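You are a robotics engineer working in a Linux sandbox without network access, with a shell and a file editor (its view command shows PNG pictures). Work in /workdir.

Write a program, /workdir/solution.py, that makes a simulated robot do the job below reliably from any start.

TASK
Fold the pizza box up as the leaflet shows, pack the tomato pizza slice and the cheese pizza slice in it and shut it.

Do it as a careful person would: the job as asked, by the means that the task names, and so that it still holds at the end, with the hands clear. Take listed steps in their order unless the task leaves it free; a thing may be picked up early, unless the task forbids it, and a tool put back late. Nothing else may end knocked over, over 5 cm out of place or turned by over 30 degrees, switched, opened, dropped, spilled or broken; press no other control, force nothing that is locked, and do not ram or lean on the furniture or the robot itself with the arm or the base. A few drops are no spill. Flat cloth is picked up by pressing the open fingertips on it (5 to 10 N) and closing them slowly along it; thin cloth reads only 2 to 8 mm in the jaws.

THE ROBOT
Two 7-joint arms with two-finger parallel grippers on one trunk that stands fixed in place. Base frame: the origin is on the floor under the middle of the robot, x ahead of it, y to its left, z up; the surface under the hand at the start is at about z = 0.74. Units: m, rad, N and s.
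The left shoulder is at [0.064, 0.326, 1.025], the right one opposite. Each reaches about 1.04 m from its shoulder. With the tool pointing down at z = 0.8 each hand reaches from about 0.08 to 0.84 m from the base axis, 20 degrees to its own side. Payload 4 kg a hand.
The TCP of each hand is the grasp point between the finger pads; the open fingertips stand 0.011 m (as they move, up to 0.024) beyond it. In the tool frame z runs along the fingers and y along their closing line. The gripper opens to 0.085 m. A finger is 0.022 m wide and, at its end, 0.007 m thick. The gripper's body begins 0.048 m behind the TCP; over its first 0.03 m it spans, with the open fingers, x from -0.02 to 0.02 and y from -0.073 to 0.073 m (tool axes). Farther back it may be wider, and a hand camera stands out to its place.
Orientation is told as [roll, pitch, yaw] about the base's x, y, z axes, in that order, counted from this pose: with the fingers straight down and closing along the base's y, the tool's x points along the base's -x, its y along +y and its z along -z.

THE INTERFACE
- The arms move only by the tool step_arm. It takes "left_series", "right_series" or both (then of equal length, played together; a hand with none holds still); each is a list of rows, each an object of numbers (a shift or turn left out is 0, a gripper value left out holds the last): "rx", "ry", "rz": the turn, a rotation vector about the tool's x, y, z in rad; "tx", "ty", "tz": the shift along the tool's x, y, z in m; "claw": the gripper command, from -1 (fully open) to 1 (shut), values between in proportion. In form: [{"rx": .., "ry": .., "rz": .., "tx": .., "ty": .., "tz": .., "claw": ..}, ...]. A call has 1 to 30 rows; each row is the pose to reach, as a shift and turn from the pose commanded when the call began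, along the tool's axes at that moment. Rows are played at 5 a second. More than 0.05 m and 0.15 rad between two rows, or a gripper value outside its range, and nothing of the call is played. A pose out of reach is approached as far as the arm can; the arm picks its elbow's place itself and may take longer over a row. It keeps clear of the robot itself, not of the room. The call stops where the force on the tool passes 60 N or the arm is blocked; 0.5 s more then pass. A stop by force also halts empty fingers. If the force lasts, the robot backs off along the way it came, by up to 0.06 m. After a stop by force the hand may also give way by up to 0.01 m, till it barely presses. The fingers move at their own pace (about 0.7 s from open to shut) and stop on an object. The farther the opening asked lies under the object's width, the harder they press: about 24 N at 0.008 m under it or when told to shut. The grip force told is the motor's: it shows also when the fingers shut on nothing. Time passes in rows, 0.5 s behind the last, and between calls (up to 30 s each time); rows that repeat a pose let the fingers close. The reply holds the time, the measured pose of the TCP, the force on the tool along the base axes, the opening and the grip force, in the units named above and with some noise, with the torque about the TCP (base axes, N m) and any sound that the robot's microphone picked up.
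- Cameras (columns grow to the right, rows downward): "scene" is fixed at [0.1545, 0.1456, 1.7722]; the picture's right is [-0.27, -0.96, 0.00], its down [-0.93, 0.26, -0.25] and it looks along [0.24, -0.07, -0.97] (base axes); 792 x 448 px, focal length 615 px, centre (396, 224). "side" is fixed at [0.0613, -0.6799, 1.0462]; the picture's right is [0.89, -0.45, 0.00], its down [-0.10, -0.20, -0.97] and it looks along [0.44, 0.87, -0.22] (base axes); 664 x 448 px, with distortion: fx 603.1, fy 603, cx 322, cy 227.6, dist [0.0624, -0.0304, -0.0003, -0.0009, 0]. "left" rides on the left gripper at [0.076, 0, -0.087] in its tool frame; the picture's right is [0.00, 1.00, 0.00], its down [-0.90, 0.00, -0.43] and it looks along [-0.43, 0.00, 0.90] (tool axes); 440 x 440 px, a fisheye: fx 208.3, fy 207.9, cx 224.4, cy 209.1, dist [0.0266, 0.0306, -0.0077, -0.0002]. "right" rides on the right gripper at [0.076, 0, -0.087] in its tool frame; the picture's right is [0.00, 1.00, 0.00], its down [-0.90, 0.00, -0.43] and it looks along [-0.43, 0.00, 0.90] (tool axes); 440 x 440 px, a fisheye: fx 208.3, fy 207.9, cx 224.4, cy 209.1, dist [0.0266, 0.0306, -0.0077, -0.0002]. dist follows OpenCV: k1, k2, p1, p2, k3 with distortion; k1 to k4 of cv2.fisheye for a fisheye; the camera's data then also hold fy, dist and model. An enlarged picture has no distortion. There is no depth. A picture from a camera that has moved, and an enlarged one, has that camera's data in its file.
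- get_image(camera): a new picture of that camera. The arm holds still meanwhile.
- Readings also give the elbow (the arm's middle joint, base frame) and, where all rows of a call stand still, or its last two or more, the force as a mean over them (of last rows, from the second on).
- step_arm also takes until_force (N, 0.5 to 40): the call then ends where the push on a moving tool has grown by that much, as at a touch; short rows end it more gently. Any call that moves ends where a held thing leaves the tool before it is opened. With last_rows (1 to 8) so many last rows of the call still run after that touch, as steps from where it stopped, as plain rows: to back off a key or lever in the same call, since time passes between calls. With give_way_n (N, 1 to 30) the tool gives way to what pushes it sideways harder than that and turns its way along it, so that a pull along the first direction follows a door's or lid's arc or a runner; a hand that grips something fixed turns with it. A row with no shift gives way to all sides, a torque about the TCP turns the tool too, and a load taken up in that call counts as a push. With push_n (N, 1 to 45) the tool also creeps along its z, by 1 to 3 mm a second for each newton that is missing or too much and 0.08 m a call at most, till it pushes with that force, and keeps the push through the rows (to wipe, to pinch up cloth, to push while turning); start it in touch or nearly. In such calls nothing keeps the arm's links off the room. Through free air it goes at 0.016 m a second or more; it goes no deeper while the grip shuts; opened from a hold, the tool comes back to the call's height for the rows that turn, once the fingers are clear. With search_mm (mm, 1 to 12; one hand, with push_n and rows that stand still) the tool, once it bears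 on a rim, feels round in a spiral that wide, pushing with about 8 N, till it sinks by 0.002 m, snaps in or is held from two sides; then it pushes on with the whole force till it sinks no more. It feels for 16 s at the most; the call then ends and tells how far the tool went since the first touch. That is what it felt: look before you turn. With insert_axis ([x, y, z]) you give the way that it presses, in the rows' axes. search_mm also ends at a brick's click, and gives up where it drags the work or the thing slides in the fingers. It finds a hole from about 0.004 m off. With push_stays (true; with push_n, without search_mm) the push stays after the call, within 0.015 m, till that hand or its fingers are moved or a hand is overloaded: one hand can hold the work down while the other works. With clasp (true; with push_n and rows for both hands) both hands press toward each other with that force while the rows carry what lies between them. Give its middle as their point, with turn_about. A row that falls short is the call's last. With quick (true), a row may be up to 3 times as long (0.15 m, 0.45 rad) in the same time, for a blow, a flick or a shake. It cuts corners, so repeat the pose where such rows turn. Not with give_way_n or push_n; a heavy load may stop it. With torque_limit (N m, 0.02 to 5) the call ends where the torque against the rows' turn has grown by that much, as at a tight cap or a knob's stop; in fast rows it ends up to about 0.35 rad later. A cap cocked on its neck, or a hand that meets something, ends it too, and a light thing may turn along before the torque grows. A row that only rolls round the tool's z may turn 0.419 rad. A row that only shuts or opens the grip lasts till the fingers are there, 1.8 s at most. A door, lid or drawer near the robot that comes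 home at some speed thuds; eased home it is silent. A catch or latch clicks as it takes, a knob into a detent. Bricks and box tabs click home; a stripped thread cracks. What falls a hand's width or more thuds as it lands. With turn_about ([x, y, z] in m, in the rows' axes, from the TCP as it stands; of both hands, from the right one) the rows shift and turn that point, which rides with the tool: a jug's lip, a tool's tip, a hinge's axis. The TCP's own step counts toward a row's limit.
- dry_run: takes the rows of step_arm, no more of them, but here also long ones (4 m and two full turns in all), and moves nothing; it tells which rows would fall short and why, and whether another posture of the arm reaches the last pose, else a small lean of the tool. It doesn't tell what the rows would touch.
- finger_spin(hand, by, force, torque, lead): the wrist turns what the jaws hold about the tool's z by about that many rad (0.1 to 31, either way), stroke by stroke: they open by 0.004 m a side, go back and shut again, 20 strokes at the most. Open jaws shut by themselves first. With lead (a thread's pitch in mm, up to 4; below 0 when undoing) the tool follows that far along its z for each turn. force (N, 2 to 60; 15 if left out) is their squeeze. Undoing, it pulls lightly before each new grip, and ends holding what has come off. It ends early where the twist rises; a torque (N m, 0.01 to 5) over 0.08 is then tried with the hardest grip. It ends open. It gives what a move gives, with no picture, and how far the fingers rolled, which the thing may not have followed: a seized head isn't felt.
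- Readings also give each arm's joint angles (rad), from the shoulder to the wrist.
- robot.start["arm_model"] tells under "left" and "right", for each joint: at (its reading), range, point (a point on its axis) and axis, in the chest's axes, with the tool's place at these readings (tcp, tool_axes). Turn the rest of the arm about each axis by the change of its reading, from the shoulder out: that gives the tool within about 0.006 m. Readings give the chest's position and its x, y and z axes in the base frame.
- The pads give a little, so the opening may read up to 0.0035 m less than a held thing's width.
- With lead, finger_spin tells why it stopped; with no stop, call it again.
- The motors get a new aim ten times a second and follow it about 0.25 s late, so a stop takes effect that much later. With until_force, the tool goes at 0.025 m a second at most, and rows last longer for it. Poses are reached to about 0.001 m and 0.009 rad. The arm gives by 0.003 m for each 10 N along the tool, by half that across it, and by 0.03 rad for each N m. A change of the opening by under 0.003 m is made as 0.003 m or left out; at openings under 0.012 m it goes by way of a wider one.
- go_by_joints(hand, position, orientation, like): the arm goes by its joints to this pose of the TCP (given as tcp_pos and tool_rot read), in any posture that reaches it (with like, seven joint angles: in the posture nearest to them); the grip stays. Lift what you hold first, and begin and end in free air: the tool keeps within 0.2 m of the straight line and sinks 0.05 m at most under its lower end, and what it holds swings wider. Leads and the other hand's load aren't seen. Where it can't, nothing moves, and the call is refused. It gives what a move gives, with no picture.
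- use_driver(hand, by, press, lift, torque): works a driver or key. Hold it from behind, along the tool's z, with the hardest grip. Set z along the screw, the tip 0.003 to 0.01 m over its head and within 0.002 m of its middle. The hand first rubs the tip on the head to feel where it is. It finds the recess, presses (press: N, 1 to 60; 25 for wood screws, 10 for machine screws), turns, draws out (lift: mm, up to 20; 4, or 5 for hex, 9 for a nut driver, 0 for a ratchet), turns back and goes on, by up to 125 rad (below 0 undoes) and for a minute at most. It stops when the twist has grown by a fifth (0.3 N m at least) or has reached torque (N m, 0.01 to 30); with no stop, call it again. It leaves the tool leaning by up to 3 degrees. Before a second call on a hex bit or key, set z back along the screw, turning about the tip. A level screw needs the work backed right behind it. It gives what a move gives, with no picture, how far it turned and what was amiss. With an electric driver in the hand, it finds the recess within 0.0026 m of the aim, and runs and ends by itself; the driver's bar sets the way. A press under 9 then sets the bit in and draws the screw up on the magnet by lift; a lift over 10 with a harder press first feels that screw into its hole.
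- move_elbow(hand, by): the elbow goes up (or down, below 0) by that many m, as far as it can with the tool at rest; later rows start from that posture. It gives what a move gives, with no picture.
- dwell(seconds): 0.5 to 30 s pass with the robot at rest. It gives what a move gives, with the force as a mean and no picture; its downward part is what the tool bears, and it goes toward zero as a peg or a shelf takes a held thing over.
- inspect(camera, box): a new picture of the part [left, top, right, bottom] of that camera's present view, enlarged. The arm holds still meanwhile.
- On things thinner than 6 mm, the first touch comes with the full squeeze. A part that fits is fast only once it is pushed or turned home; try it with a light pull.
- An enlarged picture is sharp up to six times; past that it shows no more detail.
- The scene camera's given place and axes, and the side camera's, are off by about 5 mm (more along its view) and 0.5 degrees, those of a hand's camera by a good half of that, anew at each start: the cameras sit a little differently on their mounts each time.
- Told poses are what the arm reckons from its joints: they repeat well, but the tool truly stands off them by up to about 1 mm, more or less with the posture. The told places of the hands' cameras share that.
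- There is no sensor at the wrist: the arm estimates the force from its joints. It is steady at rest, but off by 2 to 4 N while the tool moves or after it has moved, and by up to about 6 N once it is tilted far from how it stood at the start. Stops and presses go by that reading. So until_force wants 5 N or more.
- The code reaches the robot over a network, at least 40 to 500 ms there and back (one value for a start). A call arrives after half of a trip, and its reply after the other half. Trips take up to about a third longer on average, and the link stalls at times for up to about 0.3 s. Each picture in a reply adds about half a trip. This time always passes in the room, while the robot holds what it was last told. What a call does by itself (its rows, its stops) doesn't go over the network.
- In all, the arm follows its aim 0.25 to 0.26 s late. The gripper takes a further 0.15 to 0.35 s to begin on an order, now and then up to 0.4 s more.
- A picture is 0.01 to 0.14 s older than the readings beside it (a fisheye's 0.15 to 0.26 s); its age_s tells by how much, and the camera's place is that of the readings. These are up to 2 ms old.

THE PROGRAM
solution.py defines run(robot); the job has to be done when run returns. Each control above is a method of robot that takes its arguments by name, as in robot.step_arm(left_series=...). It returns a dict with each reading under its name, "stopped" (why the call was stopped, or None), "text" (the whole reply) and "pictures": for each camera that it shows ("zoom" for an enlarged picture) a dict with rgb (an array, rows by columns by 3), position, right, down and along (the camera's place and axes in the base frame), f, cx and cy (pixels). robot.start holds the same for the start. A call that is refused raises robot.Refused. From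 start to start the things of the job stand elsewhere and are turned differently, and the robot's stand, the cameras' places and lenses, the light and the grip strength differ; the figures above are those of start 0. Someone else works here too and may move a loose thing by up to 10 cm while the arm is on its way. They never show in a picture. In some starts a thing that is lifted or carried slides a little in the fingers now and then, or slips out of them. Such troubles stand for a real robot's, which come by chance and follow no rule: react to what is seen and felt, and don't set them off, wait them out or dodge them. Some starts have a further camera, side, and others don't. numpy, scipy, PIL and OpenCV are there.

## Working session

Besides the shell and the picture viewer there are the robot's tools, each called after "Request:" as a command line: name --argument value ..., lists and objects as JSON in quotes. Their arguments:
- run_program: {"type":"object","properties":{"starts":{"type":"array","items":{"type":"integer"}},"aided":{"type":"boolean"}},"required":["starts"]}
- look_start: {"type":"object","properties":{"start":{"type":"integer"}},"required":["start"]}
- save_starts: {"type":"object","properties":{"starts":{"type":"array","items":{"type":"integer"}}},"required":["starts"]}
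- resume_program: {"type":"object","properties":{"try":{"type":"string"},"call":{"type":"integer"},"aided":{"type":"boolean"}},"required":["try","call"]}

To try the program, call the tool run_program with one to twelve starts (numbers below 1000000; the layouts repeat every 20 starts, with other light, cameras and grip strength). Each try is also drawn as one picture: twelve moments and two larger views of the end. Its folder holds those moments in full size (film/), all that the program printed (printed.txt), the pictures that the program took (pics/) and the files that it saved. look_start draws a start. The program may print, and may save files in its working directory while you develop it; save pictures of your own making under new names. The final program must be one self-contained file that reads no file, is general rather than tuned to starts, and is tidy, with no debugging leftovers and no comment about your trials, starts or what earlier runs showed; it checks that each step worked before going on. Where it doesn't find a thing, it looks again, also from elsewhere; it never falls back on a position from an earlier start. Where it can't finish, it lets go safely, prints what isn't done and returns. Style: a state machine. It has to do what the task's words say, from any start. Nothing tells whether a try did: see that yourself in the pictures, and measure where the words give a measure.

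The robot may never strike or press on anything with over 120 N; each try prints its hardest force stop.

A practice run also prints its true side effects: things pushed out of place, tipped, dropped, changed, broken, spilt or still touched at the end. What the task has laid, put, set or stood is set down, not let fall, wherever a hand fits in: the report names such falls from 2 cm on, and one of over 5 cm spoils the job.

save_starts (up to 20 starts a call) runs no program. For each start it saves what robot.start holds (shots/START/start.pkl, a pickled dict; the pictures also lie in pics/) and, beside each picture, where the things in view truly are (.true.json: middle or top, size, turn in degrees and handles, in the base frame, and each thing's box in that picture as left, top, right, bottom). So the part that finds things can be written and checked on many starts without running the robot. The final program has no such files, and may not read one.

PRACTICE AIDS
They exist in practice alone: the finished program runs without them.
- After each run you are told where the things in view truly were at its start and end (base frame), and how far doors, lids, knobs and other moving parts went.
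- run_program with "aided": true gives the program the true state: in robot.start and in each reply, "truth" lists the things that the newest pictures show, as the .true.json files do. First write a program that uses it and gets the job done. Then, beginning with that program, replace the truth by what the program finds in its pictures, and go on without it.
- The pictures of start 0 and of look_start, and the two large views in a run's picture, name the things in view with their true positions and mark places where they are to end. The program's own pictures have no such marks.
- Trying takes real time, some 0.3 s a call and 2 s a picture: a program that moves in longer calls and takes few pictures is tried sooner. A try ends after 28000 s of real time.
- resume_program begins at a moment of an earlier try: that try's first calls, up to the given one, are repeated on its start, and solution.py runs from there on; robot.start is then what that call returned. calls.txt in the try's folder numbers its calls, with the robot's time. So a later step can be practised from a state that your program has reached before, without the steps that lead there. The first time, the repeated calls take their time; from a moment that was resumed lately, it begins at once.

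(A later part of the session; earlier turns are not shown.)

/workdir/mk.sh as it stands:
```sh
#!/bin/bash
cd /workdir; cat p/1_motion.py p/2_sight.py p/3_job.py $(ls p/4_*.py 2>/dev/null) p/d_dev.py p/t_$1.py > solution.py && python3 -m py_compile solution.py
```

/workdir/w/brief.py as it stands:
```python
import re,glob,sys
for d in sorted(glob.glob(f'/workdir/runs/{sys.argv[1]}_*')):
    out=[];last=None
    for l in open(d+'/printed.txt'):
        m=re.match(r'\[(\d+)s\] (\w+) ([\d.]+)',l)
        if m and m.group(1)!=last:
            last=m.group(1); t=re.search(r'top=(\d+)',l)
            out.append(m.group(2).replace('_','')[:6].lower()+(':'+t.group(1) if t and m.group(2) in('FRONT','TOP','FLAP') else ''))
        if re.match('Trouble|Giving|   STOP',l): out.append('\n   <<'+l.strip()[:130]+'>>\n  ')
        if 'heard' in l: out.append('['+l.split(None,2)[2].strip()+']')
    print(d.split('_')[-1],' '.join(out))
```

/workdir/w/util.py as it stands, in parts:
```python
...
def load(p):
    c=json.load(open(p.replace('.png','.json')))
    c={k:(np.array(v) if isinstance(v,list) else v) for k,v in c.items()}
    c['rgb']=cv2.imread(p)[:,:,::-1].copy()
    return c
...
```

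```bash
cd /workdir; python3 w/brief.py 073; grep -n "FAR_WING" runs/073_start125/moves.txt | head -22 | cut -c1-230; grep -n "FAR_WING" runs/073_start119/moves.txt | head -12 | cut -c1-230
```

```text
start119 find place place farsid nearsi fronte backea [click, click] front:82 top:93 place back farwin nearwi flap:87 pack pack shut
start121 find place farsid nearsi fronte backea [click, click] front:83 top:93 place back farwin nearwi flap:88 pack pack shut
start122 find place farsid nearsi fronte backea front:1 
   <<Trouble while rolling the front wall over and locking it: the edge of a panel did not come off the table>>
   front:1 
   <<Trouble while rolling the front wall over and locking it: the edge of a panel did not come off the table>>
   front:1 
   <<Trouble while rolling the front wall over and locking it: the edge of a panel did not come off the table>>
   front:1 
   <<Giving up: rolling the front wall over and locking it did not work in 4 tries. Not done: rolling the front wall over and locking i>>
  
start123 find place place farsid nearsi fronte backea [click, click] front:88 top:94 place back farwin nearwi flap:88 pack pack shut
start125 find place place farsid nearsi fronte backea [click, click] front:94 top:95 
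   <<Trouble while sliding the box to where there is room: the left hand fell short of its pose>>
   place place 
   <<Trouble while sliding the box to where there is room: the left hand fell short of its pose>>
   place 
   <<Trouble while sliding the box to where there is room: the left hand fell short of its pose>>
   place 
   <<Trouble while sliding the box to where there is room: the left hand fell short of its pose>>
   place place place back farwin farwin farwin farwin 
   <<Giving up: folding the lid's far wing did not work in 4 tries. Not done: folding the lid's far wing; folding the lid's near wing; >>
  
start135 find place farsid nearsi fronte fronte backea [click, click] front:94 top:95 place back farwin nearwi flap:91 pack pack shut
260:717.8 FAR_WING fold_lid_panel:1054 l L [154.4 269.6 218.9] w50 g[14.4 9.7 -1.1] F[3. -1. 1.] R [0.8 -109.9 200.6] w85 g[0.2 -0.1 0.7] F[-1. -0. -2.]  
261:720.6 FAR_WING hold_lid:1037 r L [154.1 269.4 219.2] w50 g[14. 9.5 -0.8] F[3. -0. 1.] R [-49.6 155.1 100.1] w0 g[0.5 0.7 0. ] F[-0. 0. -3.]  
262:724.2 FAR_WING hold_lid:1039 r L [154.1 269.5 219.2] w50 g[14. 9.6 -0.8] F[3. -0. 1.] R [-50.6 204.5 8.7] w0 g[-0.5 -0.2 -0.5] F[-0. 0. 0.]  
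263:726.1 FAR_WING press:743 r L [153.9 269.4 219.8] w50 g[13.8 9.5 -0.2] F[3. -0. 1.] R [-50. 205.5 4.4] w0 g[0.1 0.5 11.4] F[-3. -6. 14.]  
264:727.1 FAR_WING press:745 r L [153.7 269.2 220. ] w50 g[13.6 9.3 0. ] F[3. -0. 1.] R [-49.9 205.7 4.2] w0 g[0.2 0.7 21.2] F[-6. -13. 26.]  
265:728.5 FAR_WING fold_up:844 l L [112.1 214.6 77.2] w50 g[14. 9.7 -0.4] F[3. -2. 0.] R [-49.9 205.7 4.2] w0 g[0.1 0.7 21.2] F[-5. -12. 26.]  
266:730.2 FAR_WING lift_edge:861 l L [112.6 215.1 9.8] w50 g[14.4 10.2 -0.8] F[1. -2. 1.] R [-49.8 205.9 4.2] w0 g[0.2 0.8 21.2] F[-5. -13. 26.]  
267:732.4 FAR_WING lift_edge:863 l L [94.1 215. 2.6] w51 g[16.2 10.1 1.7] F[4. -4. 5.] R [-49.8 205.9 4.2] w0 g[0.2 0.8 21.2] F[-5. -12. 26.]  
268:736.1 FAR_WING lift_edge:866 l L [80.3 215.5 27.6] w50 g[14.1 10.6 -0.3] F[2. -3. -1.] R [-50.1 206.4 4.5] w0 g[-0.1 1.3 21.5] F[-5. -10. 25.]  
269:736.9 FAR_WING lift_edge:869 l L [111.8 214.4 33.8] w50 g[13.7 9.6 -0.4] F[0. -3. 1.] R [-50.1 206.4 4.5] w0 g[-0.1 1.3 21.5] F[-5. -10. 25.]  
270:738.8 FAR_WING fold_up:848 l L [113.2 272.6 15.1] w50 g[15. 8.7 -0.3] F[2. -3. -0.] R [-50. 206.4 4.5] w0 g[-0. 1.3 21.5] F[-5. -11. 26.]  
271:740.6 FAR_WING fold_up:849 l L [99.3 273.2 4.3] w50 g[15.1 9.3 -0.1] F[2. -1. 0.] R [-50. 206.5 4.5] w0 g[-0. 1.4 21.5] F[-5. -11. 25.]  
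272:747.2 FAR_WING fold_up:850 l L [39.2 273.9 9.9] w50 g[14.9 10. -0.7] F[2. -2. -0.] R [-49.9 206.6 4.5] w0 g[0. 1.5 21.5] F[-5. -10. 25.]  
273:762.6 FAR_WING fold_up:852 l L [79.1 274.2 76.3] w50 g[14.7 10.3 -1.3] F[1. -2. -0.] R [-49.8 206.9 4.5] w0 g[0.1 1.8 21.5] F[-5. -9. 25.]  
274:764.2 FAR_WING fold_lid_panel:1057 l L [154.2 269.5 219.8] w50 g[14.2 9.5 -0.2] F[1. -2. 1.] R [-49.8 206.9 4.5] w0 g[0.1 1.8 21.5] F[-5. -9. 25.]  
275:768.6 FAR_WING fold_lid_panel:1058 r L [154.7 270.3 218.8] w50 g[14.6 10.3 -1.2] F[1. -3. 2.] R [-50.4 154.8 99.7] w0 g[-0.4 0.3 -0.4] F[-2. 0. -2.]  
276:770.5 FAR_WING rise:674 lr L [155.1 269.4 219.7] w50 g[15.1 9.4 -0.3] F[1. -3. 2.] R [-50.3 155.6 200.8] w0 g[-0.3 1.1 -0.2] F[0. 0. -1.]  
277:772.5 FAR_WING fold_lid_panel:1062 r L [155.1 269.5 219.7] w50 g[15.1 9.5 -0.3] F[2. -2. 2.] R [-0.1 -99.5 200.2] w85 g[-0.1 0.4 0.3] F[0. 1. -0.]  
278:773.3 FAR_WING rise:674 lr L [155.1 269.5 219.8] w50 g[15.1 9.5 -0.2] F[1. -3. 2.] R [-0.3 -98.9 214. ] w85 g[-0.4 1.1 1. ] F[-2. -1. -3.]  
279:775.2 FAR_WING hover:697 lr L [12.7 165.7 199. ] w85 g[12.7 10.7 -1. ] F[1. -2. 0.] R [-0.4 -99.7 200.2] w85 g[-0.4 0.3 0.3] F[1. -0. -1.]  
280:778.2 FAR_WING fold_lid_panel:1054 l L [154.7 269.8 219.1] w50 g[14.8 9.9 -0.9] F[4. -2. 1.] R [-1.5 -101. 200.3] w85 g[-0.4 0.4 0.4] F[0. 0. -2.]  
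281:781.0 FAR_WING hold_lid:1037 r L [154.6 269.5 219.3] w50 g[14.6 9.6 -0.7] F[3. -1. 0.] R [-50. 154.9 99.8] w0 g[-0.1 0.5 -0.3] F[-0. -0. -2.]  
195:553.9 FAR_WING fold_lid_panel:1054 l L [139.1 259.7 219.9] w50 g[-0.8 -0.3 -0.1] F[-1. -0. 1.] R [0.6 -99.7 199.9] w85 g[-0.2 -0.9 -0.1] F[-0. 0. 1.]  
196:556.7 FAR_WING hold_lid:1037 r L [139.1 259.7 220. ] w50 g[-0.9 -0.4 0. ] F[-0. -0. 1.] R [-50.8 154.3 100.1] w0 g[-0.7 -0.2 0. ] F[-0. 0. 1.]  
197:560.4 FAR_WING hold_lid:1039 r L [139.1 259.6 220. ] w50 g[-0.9 -0.5 0. ] F[-0. -1. 1.] R [-51.4 204.2 9.7] w0 g[-1.4 -0.7 0.5] F[-0. 1. 1.]  
198:562.2 FAR_WING press:743 r L [138.9 259.4 220.3] w50 g[-1.1 -0.7 0.3] F[-0. -0. 1.] R [-50.7 204.7 5.4] w0 g[-0.7 -0.3 12.4] F[-4. -7. 16.]  
199:563.3 FAR_WING press:745 r L [138.6 259.3 220.5] w50 g[-1.4 -0.8 0.5] F[-0. -1. 1.] R [-50.6 204.8 5.2] w0 g[-0.6 -0.2 22.1] F[-7. -13. 28.]  
200:564.7 FAR_WING fold_up:844 l L [96.9 204.3 77.8] w50 g[-1.2 -0.8 0.2] F[0. -1. 2.] R [-50.6 204.9 5.2] w0 g[-0.6 -0.1 22.1] F[-7. -13. 30.]  
201:565.7 FAR_WING lift_edge:861 l L [96.4 203.5 10.6] w50 g[-1.7 -1.5 0. ] F[1. -1. -0.] R [-50.6 204.9 5.2] w0 g[-0.6 -0.1 22.1] F[-7. -13. 30.]  
202:568.5 FAR_WING lift_edge:863 l L [88.1 205.5 5. ] w53 g[9.8 0.5 3.6] F[19. -2. -0.] R [-52.1 206.8 5.2] w0 g[-2.1 1.6 22.1] F[-7. -10. 30.]  
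203:572.1 FAR_WING lift_edge:866 l L [75.4 205.5 32. ] w52 g[5. 0.5 3.7] F[9. -1. 4.] R [-52.2 206.9 5.2] w0 g[-2.2 1.7 22.1] F[-8. -10. 30.]  
204:573.1 FAR_WING lift_edge:869 l L [96.6 203.5 34.2] w50 g[-1.5 -1.5 0. ] F[-1. 0. 1.] R [-52.2 206.9 5.2] w0 g[-2.2 1.7 22.1] F[-7. -9. 30.]  
205:574.4 FAR_WING fold_up:848 l L [96.8 263.1 15.6] w50 g[-1.3 -0.8 0.2] F[1. -2. 0.] R [-52.1 206.9 5.2] w0 g[-2.1 1.7 22.1] F[-7. -10. 30.]  
206:576.2 FAR_WING fold_up:849 l L [85.5 263. 6.1] w51 g[1.2 -1. 1.5] F[5. -1. -0.] R [-52.1 207. 5.2] w0 g[-2.1 1.8 22.1] F[-7. -9. 30.]  
```

View /workdir/runs/073_start125/film.png

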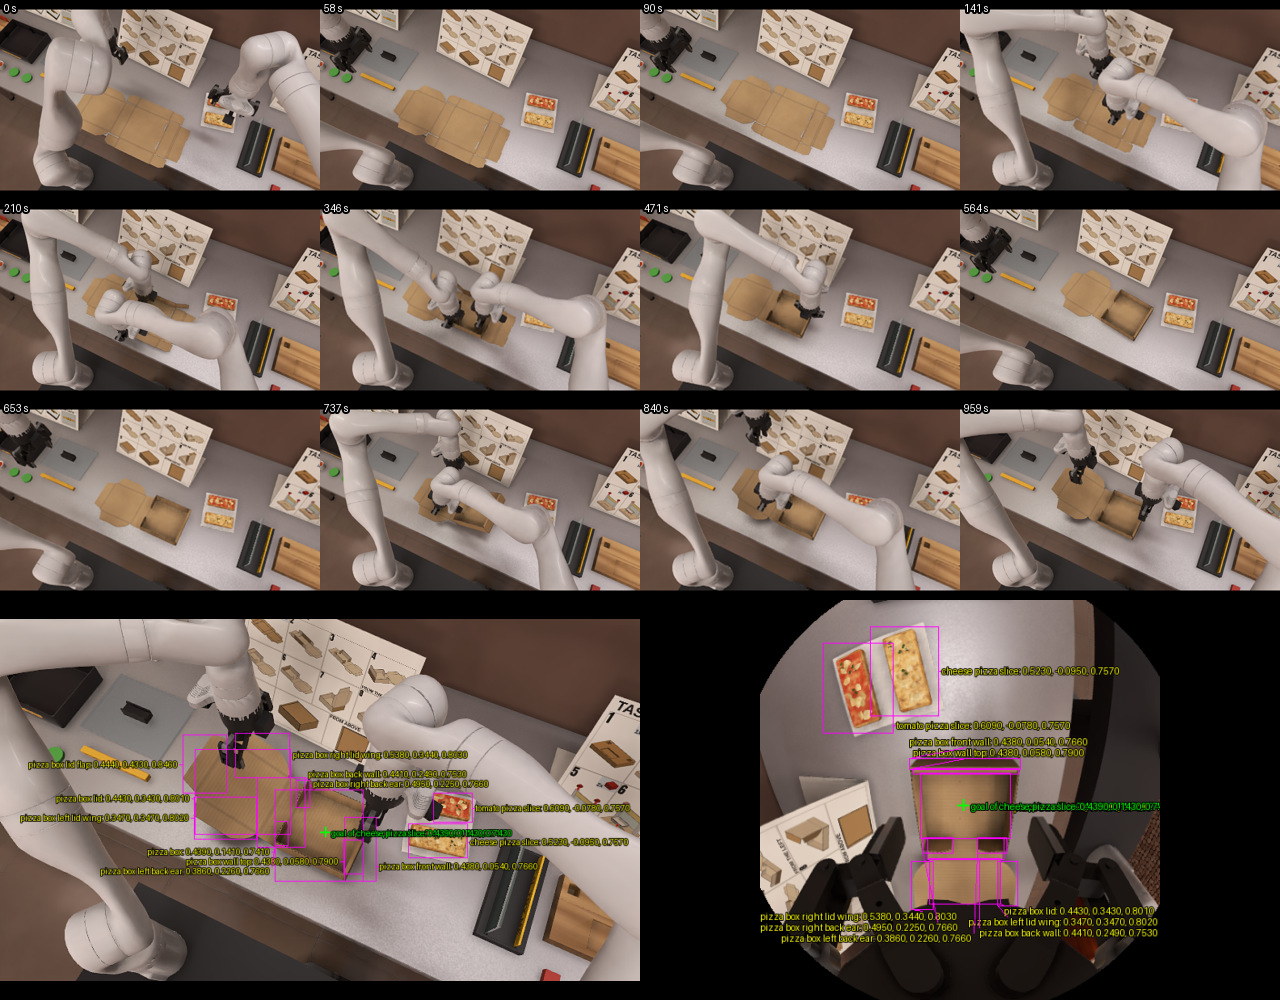

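```bash
cd /workdir; awk '$1>490 && $1<718' runs/073_start125/moves.txt | cut -c1-175 | sed 's/ R \[.*//' | head -70; grep -n "best\|PLACE" runs/073_start125/printed.txt | cut -c1-110
```

```text
490.3 PLACE park:683 lr L [-81. 370.6 319.2] w85 g[0.2 -0.5 -0.8] F[2. -2. 1.]
492.4 PLACE take_tray:795 r L [-80.9 370.8 319.1] w85 g[0.3 -0.3 -0.9] F[2. -3. 0.]
495.8 PLACE take_tray:796 l L [40.3 -83.5 198.4] w35 g[0.2 -0.4 -1.6] F[2. -1. 0.]
497.4 PLACE take_tray:797 l L [40. -83.6 73.3] w35 g[-0.1 -0.4 -1.7] F[2. -3. 2.]
500.2 PLACE take_tray:799 l L [40.3 -83.6 23.4] w35 g[0.2 -0.4 -1.6] F[1. -2. 2.]
502.4 PLACE take_tray:801 l L [40.3 -83.4 22.3] w10 g[0.2 -0.3 -1.5] F[2. -2. 2.]
503.6 PLACE tip_tray:808 l L [40.6 -83.5 23.5] w10 g[0.5 -0.3 -1. ] F[2. -2. 1.]
507.6 PLACE let_go:1192 lr L [60.5 -152.7 23.4] w22 g[-0. -0.2 -0.2] F[2. -3. 2.]
509.2 PLACE rise:674 lr L [61.9 -151.7 177. ] w22 g[1.5 0.9 -22.8] F[1. -1. -0.]
510.0 PLACE rise:674 lr L [62.7 -151.9 177.2] w22 g[2.2 0.8 -22.6] F[1. -1. -0.]
514.4 PLACE hover:697 lr L [0.6 100.4 175.9] w85 g[0.6 0.4 -24. ] F[1. -3. -0.]
516.2 PLACE rise:674 lr L [0.5 101.1 309.1] w85 g[0.5 1.1 -23.9] F[1. -3. 0.]
519.7 PLACE park:683 lr L [-81.9 371.7 294.4] w85 g[-0.7 0.6 -25.5] F[1. -2. -1.]
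520.8 PLACE rise:674 lr L [-176.3 415.1 294.5] w85 g[-0.9 0.7 -25.4] F[2. -2. -1.]
524.1 PLACE hover:697 lr L [0.5 100.8 176. ] w85 g[0.5 0.9 -23.9] F[2. -3. 1.]
528.7 PLACE rise:674 lr L [1.2 102.3 309. ] w85 g[0.6 1.5 -24. ] F[3. -1. -0.]
532.5 PLACE park:683 lr L [-176. 415.8 294.5] w85 g[-0.9 0.6 -25.4] F[1. -2. 1.]
534.6 PLACE take_tray:795 r L [-175.9 415.8 294.4] w85 g[-0.8 0.6 -25.5] F[1. -2. 1.]
538.8 PLACE take_tray:796 l L [41.2 -81.7 177.2] w35 g[1.1 1.6 -22.8] F[4. -2. 1.]
541.1 PLACE take_tray:797 l L [41.9 -82.5 52.9] w35 g[1.9 0.8 -22.1] F[2. -2. 1.]
544.0 PLACE take_tray:799 l L [41.9 -82.8 2.7] w35 g[1.9 0.4 -22.3] F[2. -2. 2.]
546.2 PLACE take_tray:801 l L [42.3 -82.9 3. ] w9 g[2.2 0.4 -20.8] F[1. -2. 3.]
547.4 PLACE tip_tray:808 l L [42.3 -82.9 3. ] w9 g[2.2 0.4 -21.5] F[1. -2. 3.]
550.0 PLACE let_go:1192 lr L [33.6 -86. 2.7] w21 g[-0.2 -0.2 -0.3] F[1. -3. 3.]
551.8 PLACE rise:674 lr L [34.2 -84.7 199.3] w21 g[0.3 1. -0.5] F[2. -3. 0.]
552.6 PLACE rise:674 lr L [34.4 -84.4 199.3] w21 g[0.5 1.4 -0.5] F[3. -3. 0.]
556.5 PLACE hover:697 lr L [0.1 101. 198.5] w85 g[0.1 1. -1.5] F[2. -3. 0.]
561.1 PLACE rise:674 lr L [10.4 103.6 331.5] w85 g[0.4 1.8 -1.6] F[2. -2. 0.]
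564.1 PLACE park:683 lr L [-163.3 419.9 317.1] w85 g[-1. 1.4 -2.9] F[1. -1. 1.]
566.1 PLACE take_tray:795 r L [-163.1 419.6 317.1] w85 g[-0.8 1.1 -2.9] F[1. -1. 1.]
569.5 PLACE take_tray:796 l L [40.9 -81.5 198.6] w35 g[1. 1.7 -1.4] F[2. -2. 0.]
571.1 PLACE take_tray:797 l L [40.4 -82.8 74.1] w35 g[0.4 0.5 -0.9] F[2. -2. 1.]
574.0 PLACE take_tray:799 l L [40. -83.2 24.2] w35 g[-0. 0.1 -0.8] F[1. -3. -1.]
576.2 PLACE take_tray:801 l L [40. -83.1 23. ] w10 g[-0. 0.2 -0.8] F[1. -3. -1.]
577.4 PLACE tip_tray:808 l L [40. -82.9 23.9] w10 g[-0. 0.4 -0.6] F[1. -3. -1.]
578.4 PLACE slide_tray:818 l L [33.9 -85. 24.3] w10 g[18.7 6.1 -0.2] F[2. -3. -1.]
580.4 PLACE leave_tray:811 l L [59.3 -79.7 25.6] w36 g[19.3 3.6 -0.2] F[2. -3. -1.]
584.4 PLACE let_go:1192 lr L [76.2 63.7 200.3] w48 g[-0.1 0. 0.1] F[2. -2. 0.]
585.2 PLACE rise:674 lr L [76.1 63.7 202.4] w48 g[-0.2 0. -0.3] F[2. -3. 0.]
586.0 PLACE rise:674 lr L [76. 63.7 202.3] w48 g[-0.3 0. -0.4] F[2. -3. 0.]
589.8 PLACE hover:697 lr L [-0.2 100.1 199.9] w85 g[-0.3 0. -0.1] F[2. -1. -0.]
594.4 PLACE rise:674 lr L [-40.3 89.1 333.3] w85 g[-0.4 -0.2 0.2] F[1. -2. 1.]
597.4 PLACE park:683 lr L [-149.4 423.5 321.3] w85 g[-0.6 -0.7 1.3] F[5. -3. 0.]
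599.5 PLACE take_tray:795 r L [-149.5 423.4 321.4] w85 g[-0.7 -0.7 1.4] F[5. -3. -0.]
604.1 PLACE take_tray:796 l L [38.8 -81.3 199. ] w36 g[-1.2 1.9 -1.1] F[2. -2. 0.]
606.5 PLACE let_go:1192 lr L [38.9 -80.8 200.8] w48 g[0. 0. 0.] F[3. -2. 0.]
607.3 PLACE rise:674 lr L [39.1 -80.8 203.4] w48 g[0.2 0. 0.7] F[3. -1. 0.]
608.1 PLACE rise:674 lr L [39.1 -80.8 203.2] w48 g[0.2 0. 0.5] F[3. -1. 1.]
612.1 PLACE hover:697 lr L [1.1 100.3 200.2] w85 g[1. 0.3 0.2] F[1. -1. -1.]
616.0 PLACE rise:674 lr L [0.7 99.9 333. ] w85 g[0.4 0.2 -0.1] F[2. -2. 0.]
619.2 PLACE park:683 lr L [-147.2 424.4 319. ] w85 g[1.5 0.8 -1. ] F[3. -1. -0.]
621.2 PLACE take_tray:795 r L [-147.3 424.5 319. ] w85 g[1.4 0.9 -1. ] F[3. -1. -0.]
625.5 PLACE take_tray:796 l L [40. -82.6 200.6] w35 g[-0.1 0.7 0.6] F[3. -2. 1.]
627.4 PLACE take_tray:797 l L [41.9 -82.7 75.4] w35 g[1.7 0.6 0.4] F[1. -2. 2.]
630.4 PLACE take_tray:799 l L [40.9 -81.6 25.6] w35 g[0.8 1.7 0.6] F[2. -2. -1.]
632.8 PLACE take_tray:801 l L [41. -81.6 24.5] w10 g[0.9 1.7 0.7] F[2. -2. 2.]
634.1 PLACE tip_tray:808 l L [40.9 -81.5 24.5] w10 g[0.8 1.7 0. ] F[2. -1. -1.]
637.6 PLACE slide_tray:818 l L [31.9 -82.4 24.7] w10 g[10.2 11. 0.2] F[1. -0. 0.]
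639.6 PLACE leave_tray:811 l L [51.7 -73.4 26. ] w36 g[11.5 9.8 0.2] F[0. -1. 0.]
641.8 PLACE leave_tray:812 l L [52.2 71.1 200.3] w36 g[12.1 11.1 0.2] F[1. -3. -0.]
642.6 PLACE rise:674 lr L [52.4 70.5 200.5] w36 g[12.3 10.5 -0.5] F[2. -3. -0.]
645.6 PLACE hover:697 lr L [12.7 110.6 199.6] w85 g[12.7 10.6 -0.4] F[2. -2. -1.]
650.2 PLACE rise:674 lr L [0.4 101.2 332.5] w85 g[12.5 11.1 -0.6] F[0. -2. -1.]
653.2 PLACE park:683 lr L [-68.9 451.4 318.7] w85 g[16.1 11.9 -1.3] F[2. -3. 1.]
655.3 PLACE take_tray:795 r L [-69. 451.5 318.7] w85 g[16. 12. -1.3] F[2. -3. 1.]
659.5 PLACE take_tray:796 l L [51.3 -72.1 200.9] w36 g[11.2 11.1 0.8] F[1. -3. -0.]
661.9 PLACE take_tray:797 l L [51.9 -73.1 75.6] w36 g[11.8 10.1 0.5] F[3. -3. 1.]
664.7 PLACE take_tray:799 l L [51.1 -73.4 24.7] w36 g[11. 9.8 -0.4] F[2. -2. 0.]
666.7 PLACE take_tray:801 l L [51.2 -73.4 23.8] w10 g[11.1 9.8 0. ] F[2. -1. 2.]
667.9 PLACE tip_tray:808 l L [51.3 -73.1 24.8] w10 g[11.2 10.1 0.3] F[1. -1. 0.]
7:[94s] PLACE 0.93 at [409.  187.2  -0.1] err [-0.  -0.8 -0.1] | true  | off  clicks 0
8:   best [425. 185.   0.] 0.1 now 22.9
13:[137s] PLACE 0.90 at [422.2 185.4  -0.3] err [ 0.2 -1.6 -0.3] | true fW=1 | off  clicks 0
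14:   best [425. 185.   0.] 0.1 now 0.1
40:[514s] PLACE 0.49 at [454.  126.8  -7.3] err [-2.   1.8  0.7] | true fw=89 top=93 in=86 fS=90 fFE=90 fBE=88
41:[524s] PLACE 0.89 at [456.  124.6  -7.9] err [ 0.  -0.4  0.1] | true fw=89 top=93 in=86 fS=90 fFE=90 fBE=88
42:   best [415. 115.   0.] 0.0 now 53.1
45:[556s] PLACE 0.94 at [446.7 123.9  -7.5] err [-0.3 -0.1 -0.5] | true fw=89 top=91 in=88 fS=90 fFE=90 fBE=88
46:   best [415. 115.   0.] 0.0 now 40.8
49:[590s] PLACE 0.90 at [439.6 121.8  -6.5] err [ 0.6 -1.2  0.5] | true fw=89 top=90 in=90 fS=90 fFE=90 fBE=88
50:   best [410. 115.   0.] 0.0 now 30.4
52:[612s] PLACE 0.95 at [439.3 122.1  -6.6] err [ 0.3 -0.9  0.4] | true fw=89 top=90 in=90 fS=90 fFE=90 fBE=88
53:   best [410. 115.  -2.] 0.0 now 28.0
55:[646s] PLACE 0.93 at [421.3 119.8  -0.5] err [ 0.3 -0.2 -0.5] | true fw=89 top=88 in=91 fS=90 fFE=90 fBE=88
56:   best [410. 110.   0.] 0.0 now 5.2
58:[680s] PLACE 0.91 at [436.2 124.8  -0.4] err [ 0.2 -0.2 -0.4] | true fw=89 top=87 in=92 fS=90 fFE=90 fBE=88
59:   best [435. 115.   0.] 0.1 now 1.9
```

```bash
cd /workdir; awk '$2>499 && $2<512' runs/073_start125/calls.txt; awk '$2>576 && $2<584' runs/073_start125/calls.txt;  awk '$2>632 && $2<640' runs/073_start125/calls.txt; cat > p/t_b.py <<'E'
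def run(robot):
    print(robot.start['text'])
    print([k for k in robot.start])
E
./mk.sh b; python3 - <<'E'
import pickle
S=pickle.load(open('/workdir/shots/125/start.pkl','rb'))
for j in S['arm_model']['left']['joints'] if 'joints' in S['arm_model']['left'] else [S['arm_model']['left']]: print(j)
print(S['chest position'])
E
```

```text
234 500.2 s step_arm
235 502.4 s step_arm
236 503.6 s step_arm
237 506.0 s step_arm
238 507.6 s step_arm
239 509.2 s step_arm
240 510.0 s step_arm
276 576.2 s step_arm
277 577.4 s step_arm
278 578.4 s step_arm
279 580.4 s step_arm
280 582.8 s step_arm
307 632.8 s step_arm
308 634.1 s step_arm
309 637.6 s step_arm
310 639.6 s step_arm
{'at': [0.57561, 0.51505, 1.09101, 1.64846, -0.47525, 1.27043, -2.53439], 'range': [[-3.05433, 3.05433], [-2.19911, 2.19911], [-3.05433, 3.05433], [0.03491, 2.53073], [-3.05433, 3.05433], [-2.04204, 2.04204], [-3.05433, 3.05433]], 'point': [[0.06, 0.33, -0.1284], [0.0629, 0.3345, 0.0], [0.1533, 0.2834, 0.1831], [0.2428, 0.2219, 0.3634], [0.409, 0.3303, 0.2993], [0.4923, 0.3878, 0.2681], [0.4927, 0.3878, 0.1007]], 'axis': [[0.0, 0.0, -1.0], [0.5444, 0.8388, 0.0], [0.4131, -0.2681, 0.8703], [-0.3963, 0.8075, 0.4369], [0.7854, 0.5447, -0.2942], [-0.57, 0.8217, -0.0004], [0.0017, 0.0007, -1.0]], 'slides': [False, False, False, False, False, False, False], 'tcp': [0.4929, 0.3879, -0.0414], 'tool_axes': [[-1.0, 0.0007, -0.0017], [0.0007, 1.0, 0.0007], [0.0017, 0.0007, -1.0]]}
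[-0.0002, 0.0001, 1.0248]
```

Request:
resume_program --try "073_start125" --call 237

```text
start 125: the program ran to its end; ended at 506 s after 0 calls; force stops 0; side effects: carry front is still touched; carry inner is still touched; picture: runs/074_start125/film.png
truly, at the start (base frame, m): pizza box middle [0.351, 0.188, 0.741], turned 0.0 degrees; tomato pizza slice middle [0.609, -0.078, 0.757], turned -169.0 degrees; pizza box inside top [0.351, 0.19, 0.743], turned 0.0 degrees; cheese pizza slice middle [0.523, -0.095, 0.757], turned -169.0 degrees; pizza box right lid wing middle [0.445, 0.408, 0.741], turned to 0.0 degrees (shut 90.0, open 0.0); pizza box right back ear middle [0.455, 0.299, 0.741], turned to 0.0 degrees (shut 90.0, open 0.0); pizza box lid middle [0.349, 0.404, 0.741], turned to -0.0 degrees (shut 90.0, open 0.0); pizza box back wall middle [0.35, 0.299, 0.741], turned to -0.0 degrees (shut 90.0, open 0.0); clear pane middle [0.473, -0.25, 0.794], turned 0.0 degrees; leaflet middle [0.738, 0.29, 0.873], turned -95.0 degrees; pizza box lid flap middle [0.349, 0.505, 0.741], turned to 0.0 degrees (shut 90.0, open 0.0); pizza box right side middle [0.456, 0.189, 0.741], turned to 0.0 degrees (shut 90.0, open 0.0); pizza board middle [0.566, -0.087, 0.744], turned 101.0 degrees; pizza box inner wall middle [0.351, 0.023, 0.741], turned to 0.0 degrees (shut 90.0, open 0.0); pizza box right front ear middle [0.457, 0.076, 0.741], turned to -0.0 degrees (shut 90.0, open 0.0); pizza box left lid wing middle [0.254, 0.407, 0.741], turned to 0.0 degrees (shut 90.0, open 0.0)
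truly, at the end (base frame, m): pizza box middle [0.456, 0.125, 0.742], turned -8.0 degrees; tomato pizza slice middle [0.609, -0.078, 0.757], turned -169.0 degrees; pizza box inside top [0.456, 0.127, 0.744], turned -8.0 degrees; cheese pizza slice middle [0.523, -0.095, 0.757], turned -169.0 degrees; pizza box right front ear middle [0.496, 0.036, 0.766], turned to 89.6 degrees (shut 90.0, open 0.0); pizza box wall top middle [0.445, 0.043, 0.79], turned to 94.6 degrees (shut 90.0, open 0.0); pizza box front wall middle [0.444, 0.039, 0.767], turned to 89.5 degrees (shut 90.0, open 0.0); pizza box inner wall middle [0.445, 0.046, 0.766], turned to 85.9 degrees (shut 90.0, open 0.0); pizza box left front ear middle [0.393, 0.05, 0.766], turned to 89.6 degrees (shut 90.0, open 0.0); pizza box right side middle [0.537, 0.114, 0.766], turned to 89.9 degrees (shut 90.0, open 0.0); pizza box left side middle [0.375, 0.137, 0.766], turned to 89.9 degrees (shut 90.0, open 0.0); pizza board middle [0.566, -0.087, 0.744], turned 101.0 degrees; pizza box right back ear middle [0.522, 0.201, 0.766], turned to 88.2 degrees (shut 90.0, open 0.0); pizza box left back ear middle [0.414, 0.216, 0.766], turned to 88.9 degrees (shut 90.0, open 0.0); pizza box back wall middle [0.471, 0.235, 0.742], turned to -0.1 degrees (shut 90.0, open 0.0); clear pane middle [0.473, -0.25, 0.794], turned 0.0 degrees
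truly, parts that move: pizza box right lid wing turns from 90 (shut) to 0 (open) degrees: 0 at the start, 0 to 0.7 on the way, 0.5 at the end; pizza box right back ear turns from 90 (shut) to 0 (open) degrees: 0 at the start, -45 to 148.6 on the way, 88.2 at the end; pizza box lid turns from 90 (shut) to 0 (open) degrees: -0 at the start, -0.6 to 0.1 on the way, 0.1 at the end; pizza box back wall turns from 90 (shut) to 0 (open) degrees: -0 at the start, -0.8 to 0.5 on the way, -0.1 at the end; pizza box lid flap turns from 90 (shut) to 0 (open) degrees: 0 at the start, 0 to 0.3 on the way, 0.2 at the end; pizza box right side turns from 90 (shut) to 0 (open) degrees: 0 at the start, 0 to 150.9 on the way, 89.9 at the end; pizza box inner wall turns from 90 (shut) to 0 (open) degrees: 0 at the start, 0 to 108.4 on the way, 85.9 at the end; pizza box right front ear turns from 90 (shut) to 0 (open) degrees: -0 at the start, -45.1 to 148.7 on the way, 89.6 at the end
time: 506.0
left_tcp_pos: [0.4847, 0.0371, 0.7877]
left_tool_rot: [0.0, 0.005, 3.004]
left_wrist_force: [1.5, -2.4, 1.1]
left_ft_torque: [0.26, 0.36, 0.01]
left_opening: 0.0096
left_gripper_force: 28.5
left_joint angles: [3.061, -1.41, 1.585, 1.623, -1.724, -1.548, 1.74]
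left_elbow: [0.474, 0.352, 1.0981]
left hand out of reach, approached as far as the arm can: row 8 (row 8: joint 1 at its end (1 is at the shoulder); short by 0.013 m and 0.017 rad)
right_tcp_pos: [0.3806, -0.3991, 1.0715]
right_tool_rot: [0.0, 0.002, 1.576]
right_wrist_force: [-0.6, 0.1, -1.3]
right_ft_torque: [-0.03, -0.17, 0.06]
right_opening: 0.0848
right_gripper_force: 0.0
right_joint angles: [-1.365, 0.394, -1.58, 1.702, -2.742, -1.452, 1.311]
right_elbow: [0.0799, -0.485, 1.416]
left joints allow a turn about the tool's z of: [1.222, -4.712]
chest position: [-0.0002, 0.0001, 1.0248]
chest axes: [[1.0, 0.0, 0.0], [0.0, 1.0, 0.0], [0.0, 0.0, 1.0]]
['stopped', 'text', 'time', 'left_tcp_pos', 'left_tool_rot', 'left_wrist_force', 'left_ft_torque', 'left_opening', 'left_gripper_force', 'left_joint angles', 'left_elbow', 'left hand out of reach, approached as far as the arm can', 'right_tcp_pos', 'right_tool_rot', 'right_wrist_force', 'right_ft_torque', 'right_opening', 'right_gripper_force', 'right_joint angles', 'right_elbow', "left joints allow a turn about the tool's z of", 'chest position', 'chest axes', 'pictures', 'arm_model']
```

```bash
cd /workdir; awk '$1>365 && $1<480' runs/073_start122/moves.txt | cut -c1-215 | sed 's/ FRONT / /' | head -60; head -20 runs/073_start122/printed.txt | cut -c1-150; ls runs/073_start122/film
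```

```text
366.7 BACK_EARS hover:697 lr L [-0.2 99.6 199.4] w85 g[-0.2 -0.4 -0.6] F[-1. -3. -1.] R [-0.7 -100.4 199.9] w85 g[-0.7 -0.5 0. ] F[-1. -1. 1.]  
372.5 fold_front:1005 rl L [0.3 68. 129.9] w0 g[0.4 0.1 -0.1] F[0. -1. 2.] R [-100. -149.7 130.2] w50 g[-0. 0.4 0.2] F[-1. -0. 1.]  
374.0 hold:749 l L [-0. 67.9 75.2] w0 g[-0. -0.1 0.2] F[0. -3. -1.] R [-99.9 -149.7 130.1] w50 g[0.1 0.4 0.1] F[-1. -0. 2.]  
377.9 hold:751 l L [-0.1 67.4 10.3] w0 g[-0. -0.5 0.3] F[0. -3. 0.] R [-99.9 -149.7 130.2] w50 g[0.1 0.4 0.2] F[-1. -0. 1.]  
379.9 press:743 l L [0.3 67.6 2.8] w0 g[0.2 -0.3 10.5] F[-4. 0. 21.] R [-100.3 -149.8 130.3] w50 g[-0.3 0.2 0.3] F[-1. -0. 1.]  
381.0 press:745 l L [0.3 67.5 2.7] w0 g[0.2 -0.3 15.8] F[-7. 1. 34.] R [-100.5 -149.9 130.4] w50 g[-0.5 0.2 0.4] F[-1. -0. 1.]  
382.5 raise_front:927 r L [0.4 67.5 2.7] w0 g[0.3 -0.4 15.8] F[-7. 1. 34.] R [-0.8 -168.1 77. ] w50 g[-0.7 -0.4 -0.6] F[-2. -1. 2.]  
383.7 lift_edge:861 r L [0.5 67.5 2.7] w0 g[0.4 -0.4 15.8] F[-7. 1. 34.] R [-0.3 -168.1 10.8] w50 g[-0.3 0. 0.2] F[-2. -0. 2.]  
386.7 lift_edge:863 r L [0.7 67.5 2.7] w0 g[0.6 -0.4 15.8] F[-6. 1. 33.] R [0. -159.2 2.4] w54 g[0.1 -10.8 0.7] F[-2. -16. 7.]  
390.3 lift_edge:866 r L [1.2 67.9 2.4] w0 g[1.1 0. 15.5] F[-5. 2. 33.] R [0.4 -145. 36.1] w54 g[0.5 -8.8 1.7] F[-1. -13. 8.]  
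391.3 lift_edge:869 r L [1.2 68. 2.4] w0 g[1.2 0.1 15.5] F[-6. 2. 34.] R [-1.4 -168. 33.1] w50 g[-1.4 0.1 -0. ] F[-2. -1. 2.]  
394.5 raise_front:929 r L [1.4 67.9 2.4] w0 g[1.3 -0. 15.5] F[-5. 2. 33.] R [-0.7 -159. 3.2] w52 g[-0.6 -4.1 -0.8] F[-2. -6. 3.]  
401.3 raise_front:930 r L [1.5 67.9 2.4] w0 g[1.4 -0. 15.5] F[-5. 2. 33.] R [-0.5 -51.5 85. ] w51 g[-0.5 -0.5 2.4] F[-1. -3. 4.]  
402.6 raise_front:930 r L [1.5 67.9 2.4] w0 g[1.4 -0. 15.5] F[-5. 2. 33.] R [-0.2 -42.4 83.1] w50 g[-0.2 0.3 2.2] F[-1. -2. 3.]  
405.8 roll_front:940 r L [1.6 67.8 2.4] w0 g[1.5 -0.1 15.5] F[-5. 2. 33.] R [-30.8 -205.5 77.8] w50 g[-0.7 -0.5 -0.2] F[-1. -1. 0.]  
412.6 roll_front:941 r L [2.2 67.8 2.6] w0 g[2.1 -0.1 15.7] F[-4. 1. 33.] R [-30.7 -75.4 48.3] w50 g[-0.6 -0.4 0.3] F[-1. -1. 2.]  
413.8 roll_front:941 r L [2.2 67.8 2.6] w0 g[2.1 -0.1 15.7] F[-4. 1. 33.] R [-30.6 -73.5 36.1] w42 g[-0.6 -0.6 0.1] F[-1. -2. 2.]  
416.6 pinch_front:955 r L [2.3 67.8 2.6] w0 g[2.2 -0.1 15.7] F[-4. 1. 33.] R [-29.9 -72.7 4.5] w37 g[0.1 -0.6 4.3] F[-1. -3. 9.]  
418.3 pinch_front:959 r L [2.3 67.7 2.6] w0 g[2.2 -0.2 15.7] F[-4. 1. 33.] R [-30.3 -73.1 5.6] w34 g[-0.3 -0.5 0.6] F[0. -1. 2.]  
419.9 pinch_front:959 r L [2.3 67.7 2.6] w0 g[2.2 -0.2 15.7] F[-4. 1. 33.] R [-30.7 -75.4 6. ] w28 g[-0.7 -0.4 1. ] F[0. -0. 2.]  
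421.7 pinch_front:959 r L [2.3 67.7 2.6] w0 g[2.2 -0.2 15.7] F[-4. 1. 33.] R [-30.6 -79. 5.7] w20 g[-0.6 -0. 0.7] F[-1. 2. 2.]  
423.5 pinch_front:959 r L [2.4 67.7 2.6] w0 g[2.3 -0.1 15.7] F[-4. 1. 33.] R [-30.4 -83. 6.1] w3 g[-0.3 0.1 1.2] F[-1. 2. 2.]  
426.3 seat_tabs:973 l L [54.7 -80.6 79.9] w0 g[-0.3 -0.6 -0.1] F[0. -2. 3.] R [-29.9 -83.6 5.9] w3 g[0.2 -0.4 1. ] F[-1. 1. 3.]  
428.1 seat_tabs:976 r L [54.6 -80.3 80.1] w0 g[-0.5 -0.3 0.1] F[1. -2. 3.] R [-29.9 -83.6 5.9] w3 g[0.2 -0.4 1. ] F[-1. 1. 3.]  
429.3 press_top:965 l L [54.9 -81.7 60.6] w0 g[-0.1 -0.3 -0.4] F[-0. -2. 0.] R [-29.9 -83.6 5.9] w3 g[0.2 -0.4 1. ] F[-1. 1. 3.]  
432.3 press_top:967 l L [54.2 -79.4 43.7] w0 g[-0.9 -1.7 6.7] F[-3. -3. 12.] R [-29.8 -83.6 5.9] w3 g[0.2 -0.4 1. ] F[-1. 1. 3.]  
434.1 seat_tabs:979 r L [54.4 -79.3 43.6] w0 g[-0.7 -1.7 6.6] F[-2. -3. 12.] R [-30.2 -82.3 5.6] w13 g[-0.2 -0.3 0.6] F[-1. 0. 2.]  
435.9 seat_tabs:976 r L [54.7 -79.1 43.6] w0 g[-0.4 -1.4 6.6] F[-2. -3. 11.] R [-29.9 -83.1 5.3] w3 g[0.2 0.1 0.4] F[-1. 1. 2.]  
437.4 press_top:965 l L [54.8 -81.4 60.9] w0 g[-0.3 -0.6 -0.1] F[1. -2. -1.] R [-29.8 -83.1 5.2] w3 g[0.3 0.1 0.3] F[-1. -0. 2.]  
440.6 press_top:967 l L [53.6 -79.3 43.8] w0 g[-1.5 -2.1 8.8] F[-6. -2. 16.] R [-29.6 -83.2 5.3] w3 g[0.4 -0. 0.4] F[-0. 0. 2.]  
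442.4 seat_tabs:979 r L [54. -79.4 43.7] w0 g[-1.1 -2.3 8.7] F[-5. -3. 15.] R [-30.9 -82.5 5.9] w13 g[-0.8 -0.5 0.9] F[-1. -1. 2.]  
444.2 seat_tabs:976 r L [54.2 -79.1 43.5] w0 g[-0.9 -1.9 8.5] F[-5. -2. 15.] R [-29.9 -83.6 5.6] w3 g[0.2 -0.4 0.7] F[0. -1. 2.]  
445.6 press_top:965 l L [54.7 -81.5 61.8] w0 g[-0.4 -0.2 0.8] F[1. -3. 0.] R [-30.2 -82.9 5.4] w3 g[-0.2 0.3 0.5] F[-0. -0. 2.]  
448.8 press_top:967 l L [53.9 -80.3 43.8] w0 g[-1.2 -2.6 10.8] F[-5. -2. 20.] R [-29.8 -83.2 5.5] w3 g[0.2 -0.1 0.6] F[1. -0. 1.]  
450.6 seat_tabs:979 r L [53.7 -80.9 43.4] w0 g[-1.4 -3.1 10.4] F[-5. -3. 20.] R [-31. -82.2 5.6] w13 g[-0.9 -0.3 0.6] F[-2. -0. 2.]  
452.4 seat_tabs:976 r L [53.9 -80.6 43.3] w0 g[-1.2 -2.9 10.3] F[-5. -3. 20.] R [-29.9 -83.2 5.4] w3 g[0.1 -0.1 0.5] F[-1. -1. 1.]  
453.9 press_top:965 l L [54.7 -81.8 61. ] w0 g[-0.3 -0.7 0. ] F[1. -3. -1.] R [-30.1 -82.9 5.3] w3 g[-0.1 0.3 0.4] F[-3. -0. 1.]  
457.1 press_top:967 l L [54.2 -80. 43.8] w0 g[-0.9 -2.5 10.8] F[-7. -3. 19.] R [-30. -83. 5.4] w3 g[0.1 0.1 0.5] F[-2. -0. 1.]  
458.9 seat_tabs:979 r L [54.2 -80.1 43.5] w0 g[-1. -2.6 10.5] F[-7. -3. 18.] R [-30.8 -82.4 5.4] w13 g[-0.8 -0.4 0.4] F[-2. -0. 1.]  
461.3 seat_tabs:982 l L [54.6 -81.5 100.2] w0 g[-0.5 -0.4 0.2] F[0. -0. -3.] R [-30.7 -82.2 5.6] w13 g[-0.6 -0.3 0.6] F[-2. -0. 2.]  
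463.1 seat_tabs:983 r L [54.7 -81.2 99.6] w0 g[-0.4 -0.2 -0.4] F[0. -0. -3.] R [-29.8 -82.7 6.6] w30 g[0.3 0.3 0.6] F[-2. 0. 2.]  
464.8 fold_front:1015 r L [54.8 -81.2 99.6] w0 g[-0.3 -0.1 -0.4] F[0. -0. -3.] R [-30.4 -90.3 20.2] w80 g[-0.4 -0.3 0. ] F[-1. 1. 1.]  
468.2 fold_front:1016 r L [54.8 -81.2 99.6] w0 g[-0.3 -0.1 -0.4] F[0. -1. -2.] R [-100.1 -149.7 130.5] w50 g[-0.2 0.4 0.5] F[-1. -1. 1.]  
469.2 rise:674 lr L [54.7 -81.2 99.6] w0 g[-0.4 -0.2 -0.4] F[0. -1. -2.] R [-100. -149.5 130.1] w50 g[-0.1 0.6 0.1] F[-2. -1. 0.]  
471.2 fold_front:1018 l L [29.6 99.9 160.1] w0 g[-0.5 0. 0.1] F[-1. -2. 0.] R [-100. -149.5 130.3] w50 g[-0.1 0.6 0.3] F[-1. -0. -0.]  
472.6 rise:674 lr L [29.9 99.4 200.1] w0 g[-0.1 -0.5 -0.1] F[0. -3. 2.] R [-100.4 -150. 203.2] w50 g[-0.5 0.1 0.1] F[-2. -0. -0.]  
476.9 hover:697 lr L [0.3 100.5 200.1] w85 g[0.3 0.5 0.2] F[1. -2. 2.] R [-0.3 -99.7 200.5] w85 g[-0.3 0.2 0.5] F[-2. 0. -0.]  
[51s] FIND 0.92 at [501.8 109.9 -19. ] err [-0.2 -0.1  0. ] | true  | off  clicks 0
   mounts [ 1.8  0.   2.1  0.   0.  -0.2  0.6  0.2 -0. ] [ 2.3  0.9 -1.8  0.2  0.1 -0.4 -0.6 -0.2  0. ] [ 1.3  0.3  4.4 -0.2  0.4  0.2  0.  -0.  -0. ]
   glance 0.52 [ 0.6  0.7 -0.1] true-est [ 0.2  0.1 -0. ]
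   press left depth 5.9 F [-2.4 -0.6 11.5] give [ 0.1 -0.2  5.7]
   glance 0.59 [-0.3 -0.1  0.1] true-est [ 0.2  0.1 -0. ]
   press right depth 6.9 F [-1.6 -1.7 10. ] give [0.1 0.6 6.7]
[98s] PLACE 0.92 at [482.5 118.2 -11.5] err [-0.5 -0.8  0.5] | true  | off  clicks 0
   best [470. 120.   0.] 0.6 now 1.6
   glance 0.57 [-0.2  0.1  0.1] true-est [ 0.5  0.8 -0.5]
   press right depth 16.7 F [-6.3 -7.8 28.6] give [ 0.7  0.1 16.2]
   lift left 8.5/12N 5.7/6N box [-4.4  4. ] fS=18
[154s] FAR_SIDE 0.92 at [479.8 122.  -11.2] err [-0.2 -1.  -0.2] | true fS=86 fFE=-10 fBE=-10 | off  clicks 0
   glance 0.65 [-0.3 -0.  -0.2] true-est [0.2 1.  0.2]
   press left depth 15.5 F [-9.7  4.2 29.3] give [ 0.1 -0.4 15.1]
   lift right 11.4/15N 9.5/12N box [0. 1.] nS=18
[212s] NEAR_SIDE 0.95 at [482.3 120.5 -10.3] err [-0.7 -0.5 -0.3] | true fS=86 fFE=-10 fBE=-10 nS=87 nFE=-13 nBE=-13 | off  clicks 0
   glance 0.67 [ 0.3 -0.6 -0. ] true-est [0.7 0.5 0.3]
   press left depth 14.7 F [-2.6  4.4 23.4] give [ 1.7  0.3 12.9]
[289s] FRONT_EARS 0.96 at [482.4 119.4 -10.8] err [-0.6 -0.6  0.2] | true fS=86 fFE=85 fBE=-10 nS=88 nFE=87 nBE=-13 | off  clicks 0
   ears [np.int64(86), np.int64(-12), np.int64(86), np.int64(-14)]
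00_0s.png
01_34s.png
02_70s.png
03_93s.png
04_124s.png
05_164s.png
06_228s.png
07_285s.png
08_392s.png
09_483s.png
10_600s.png
11_634s.png
```

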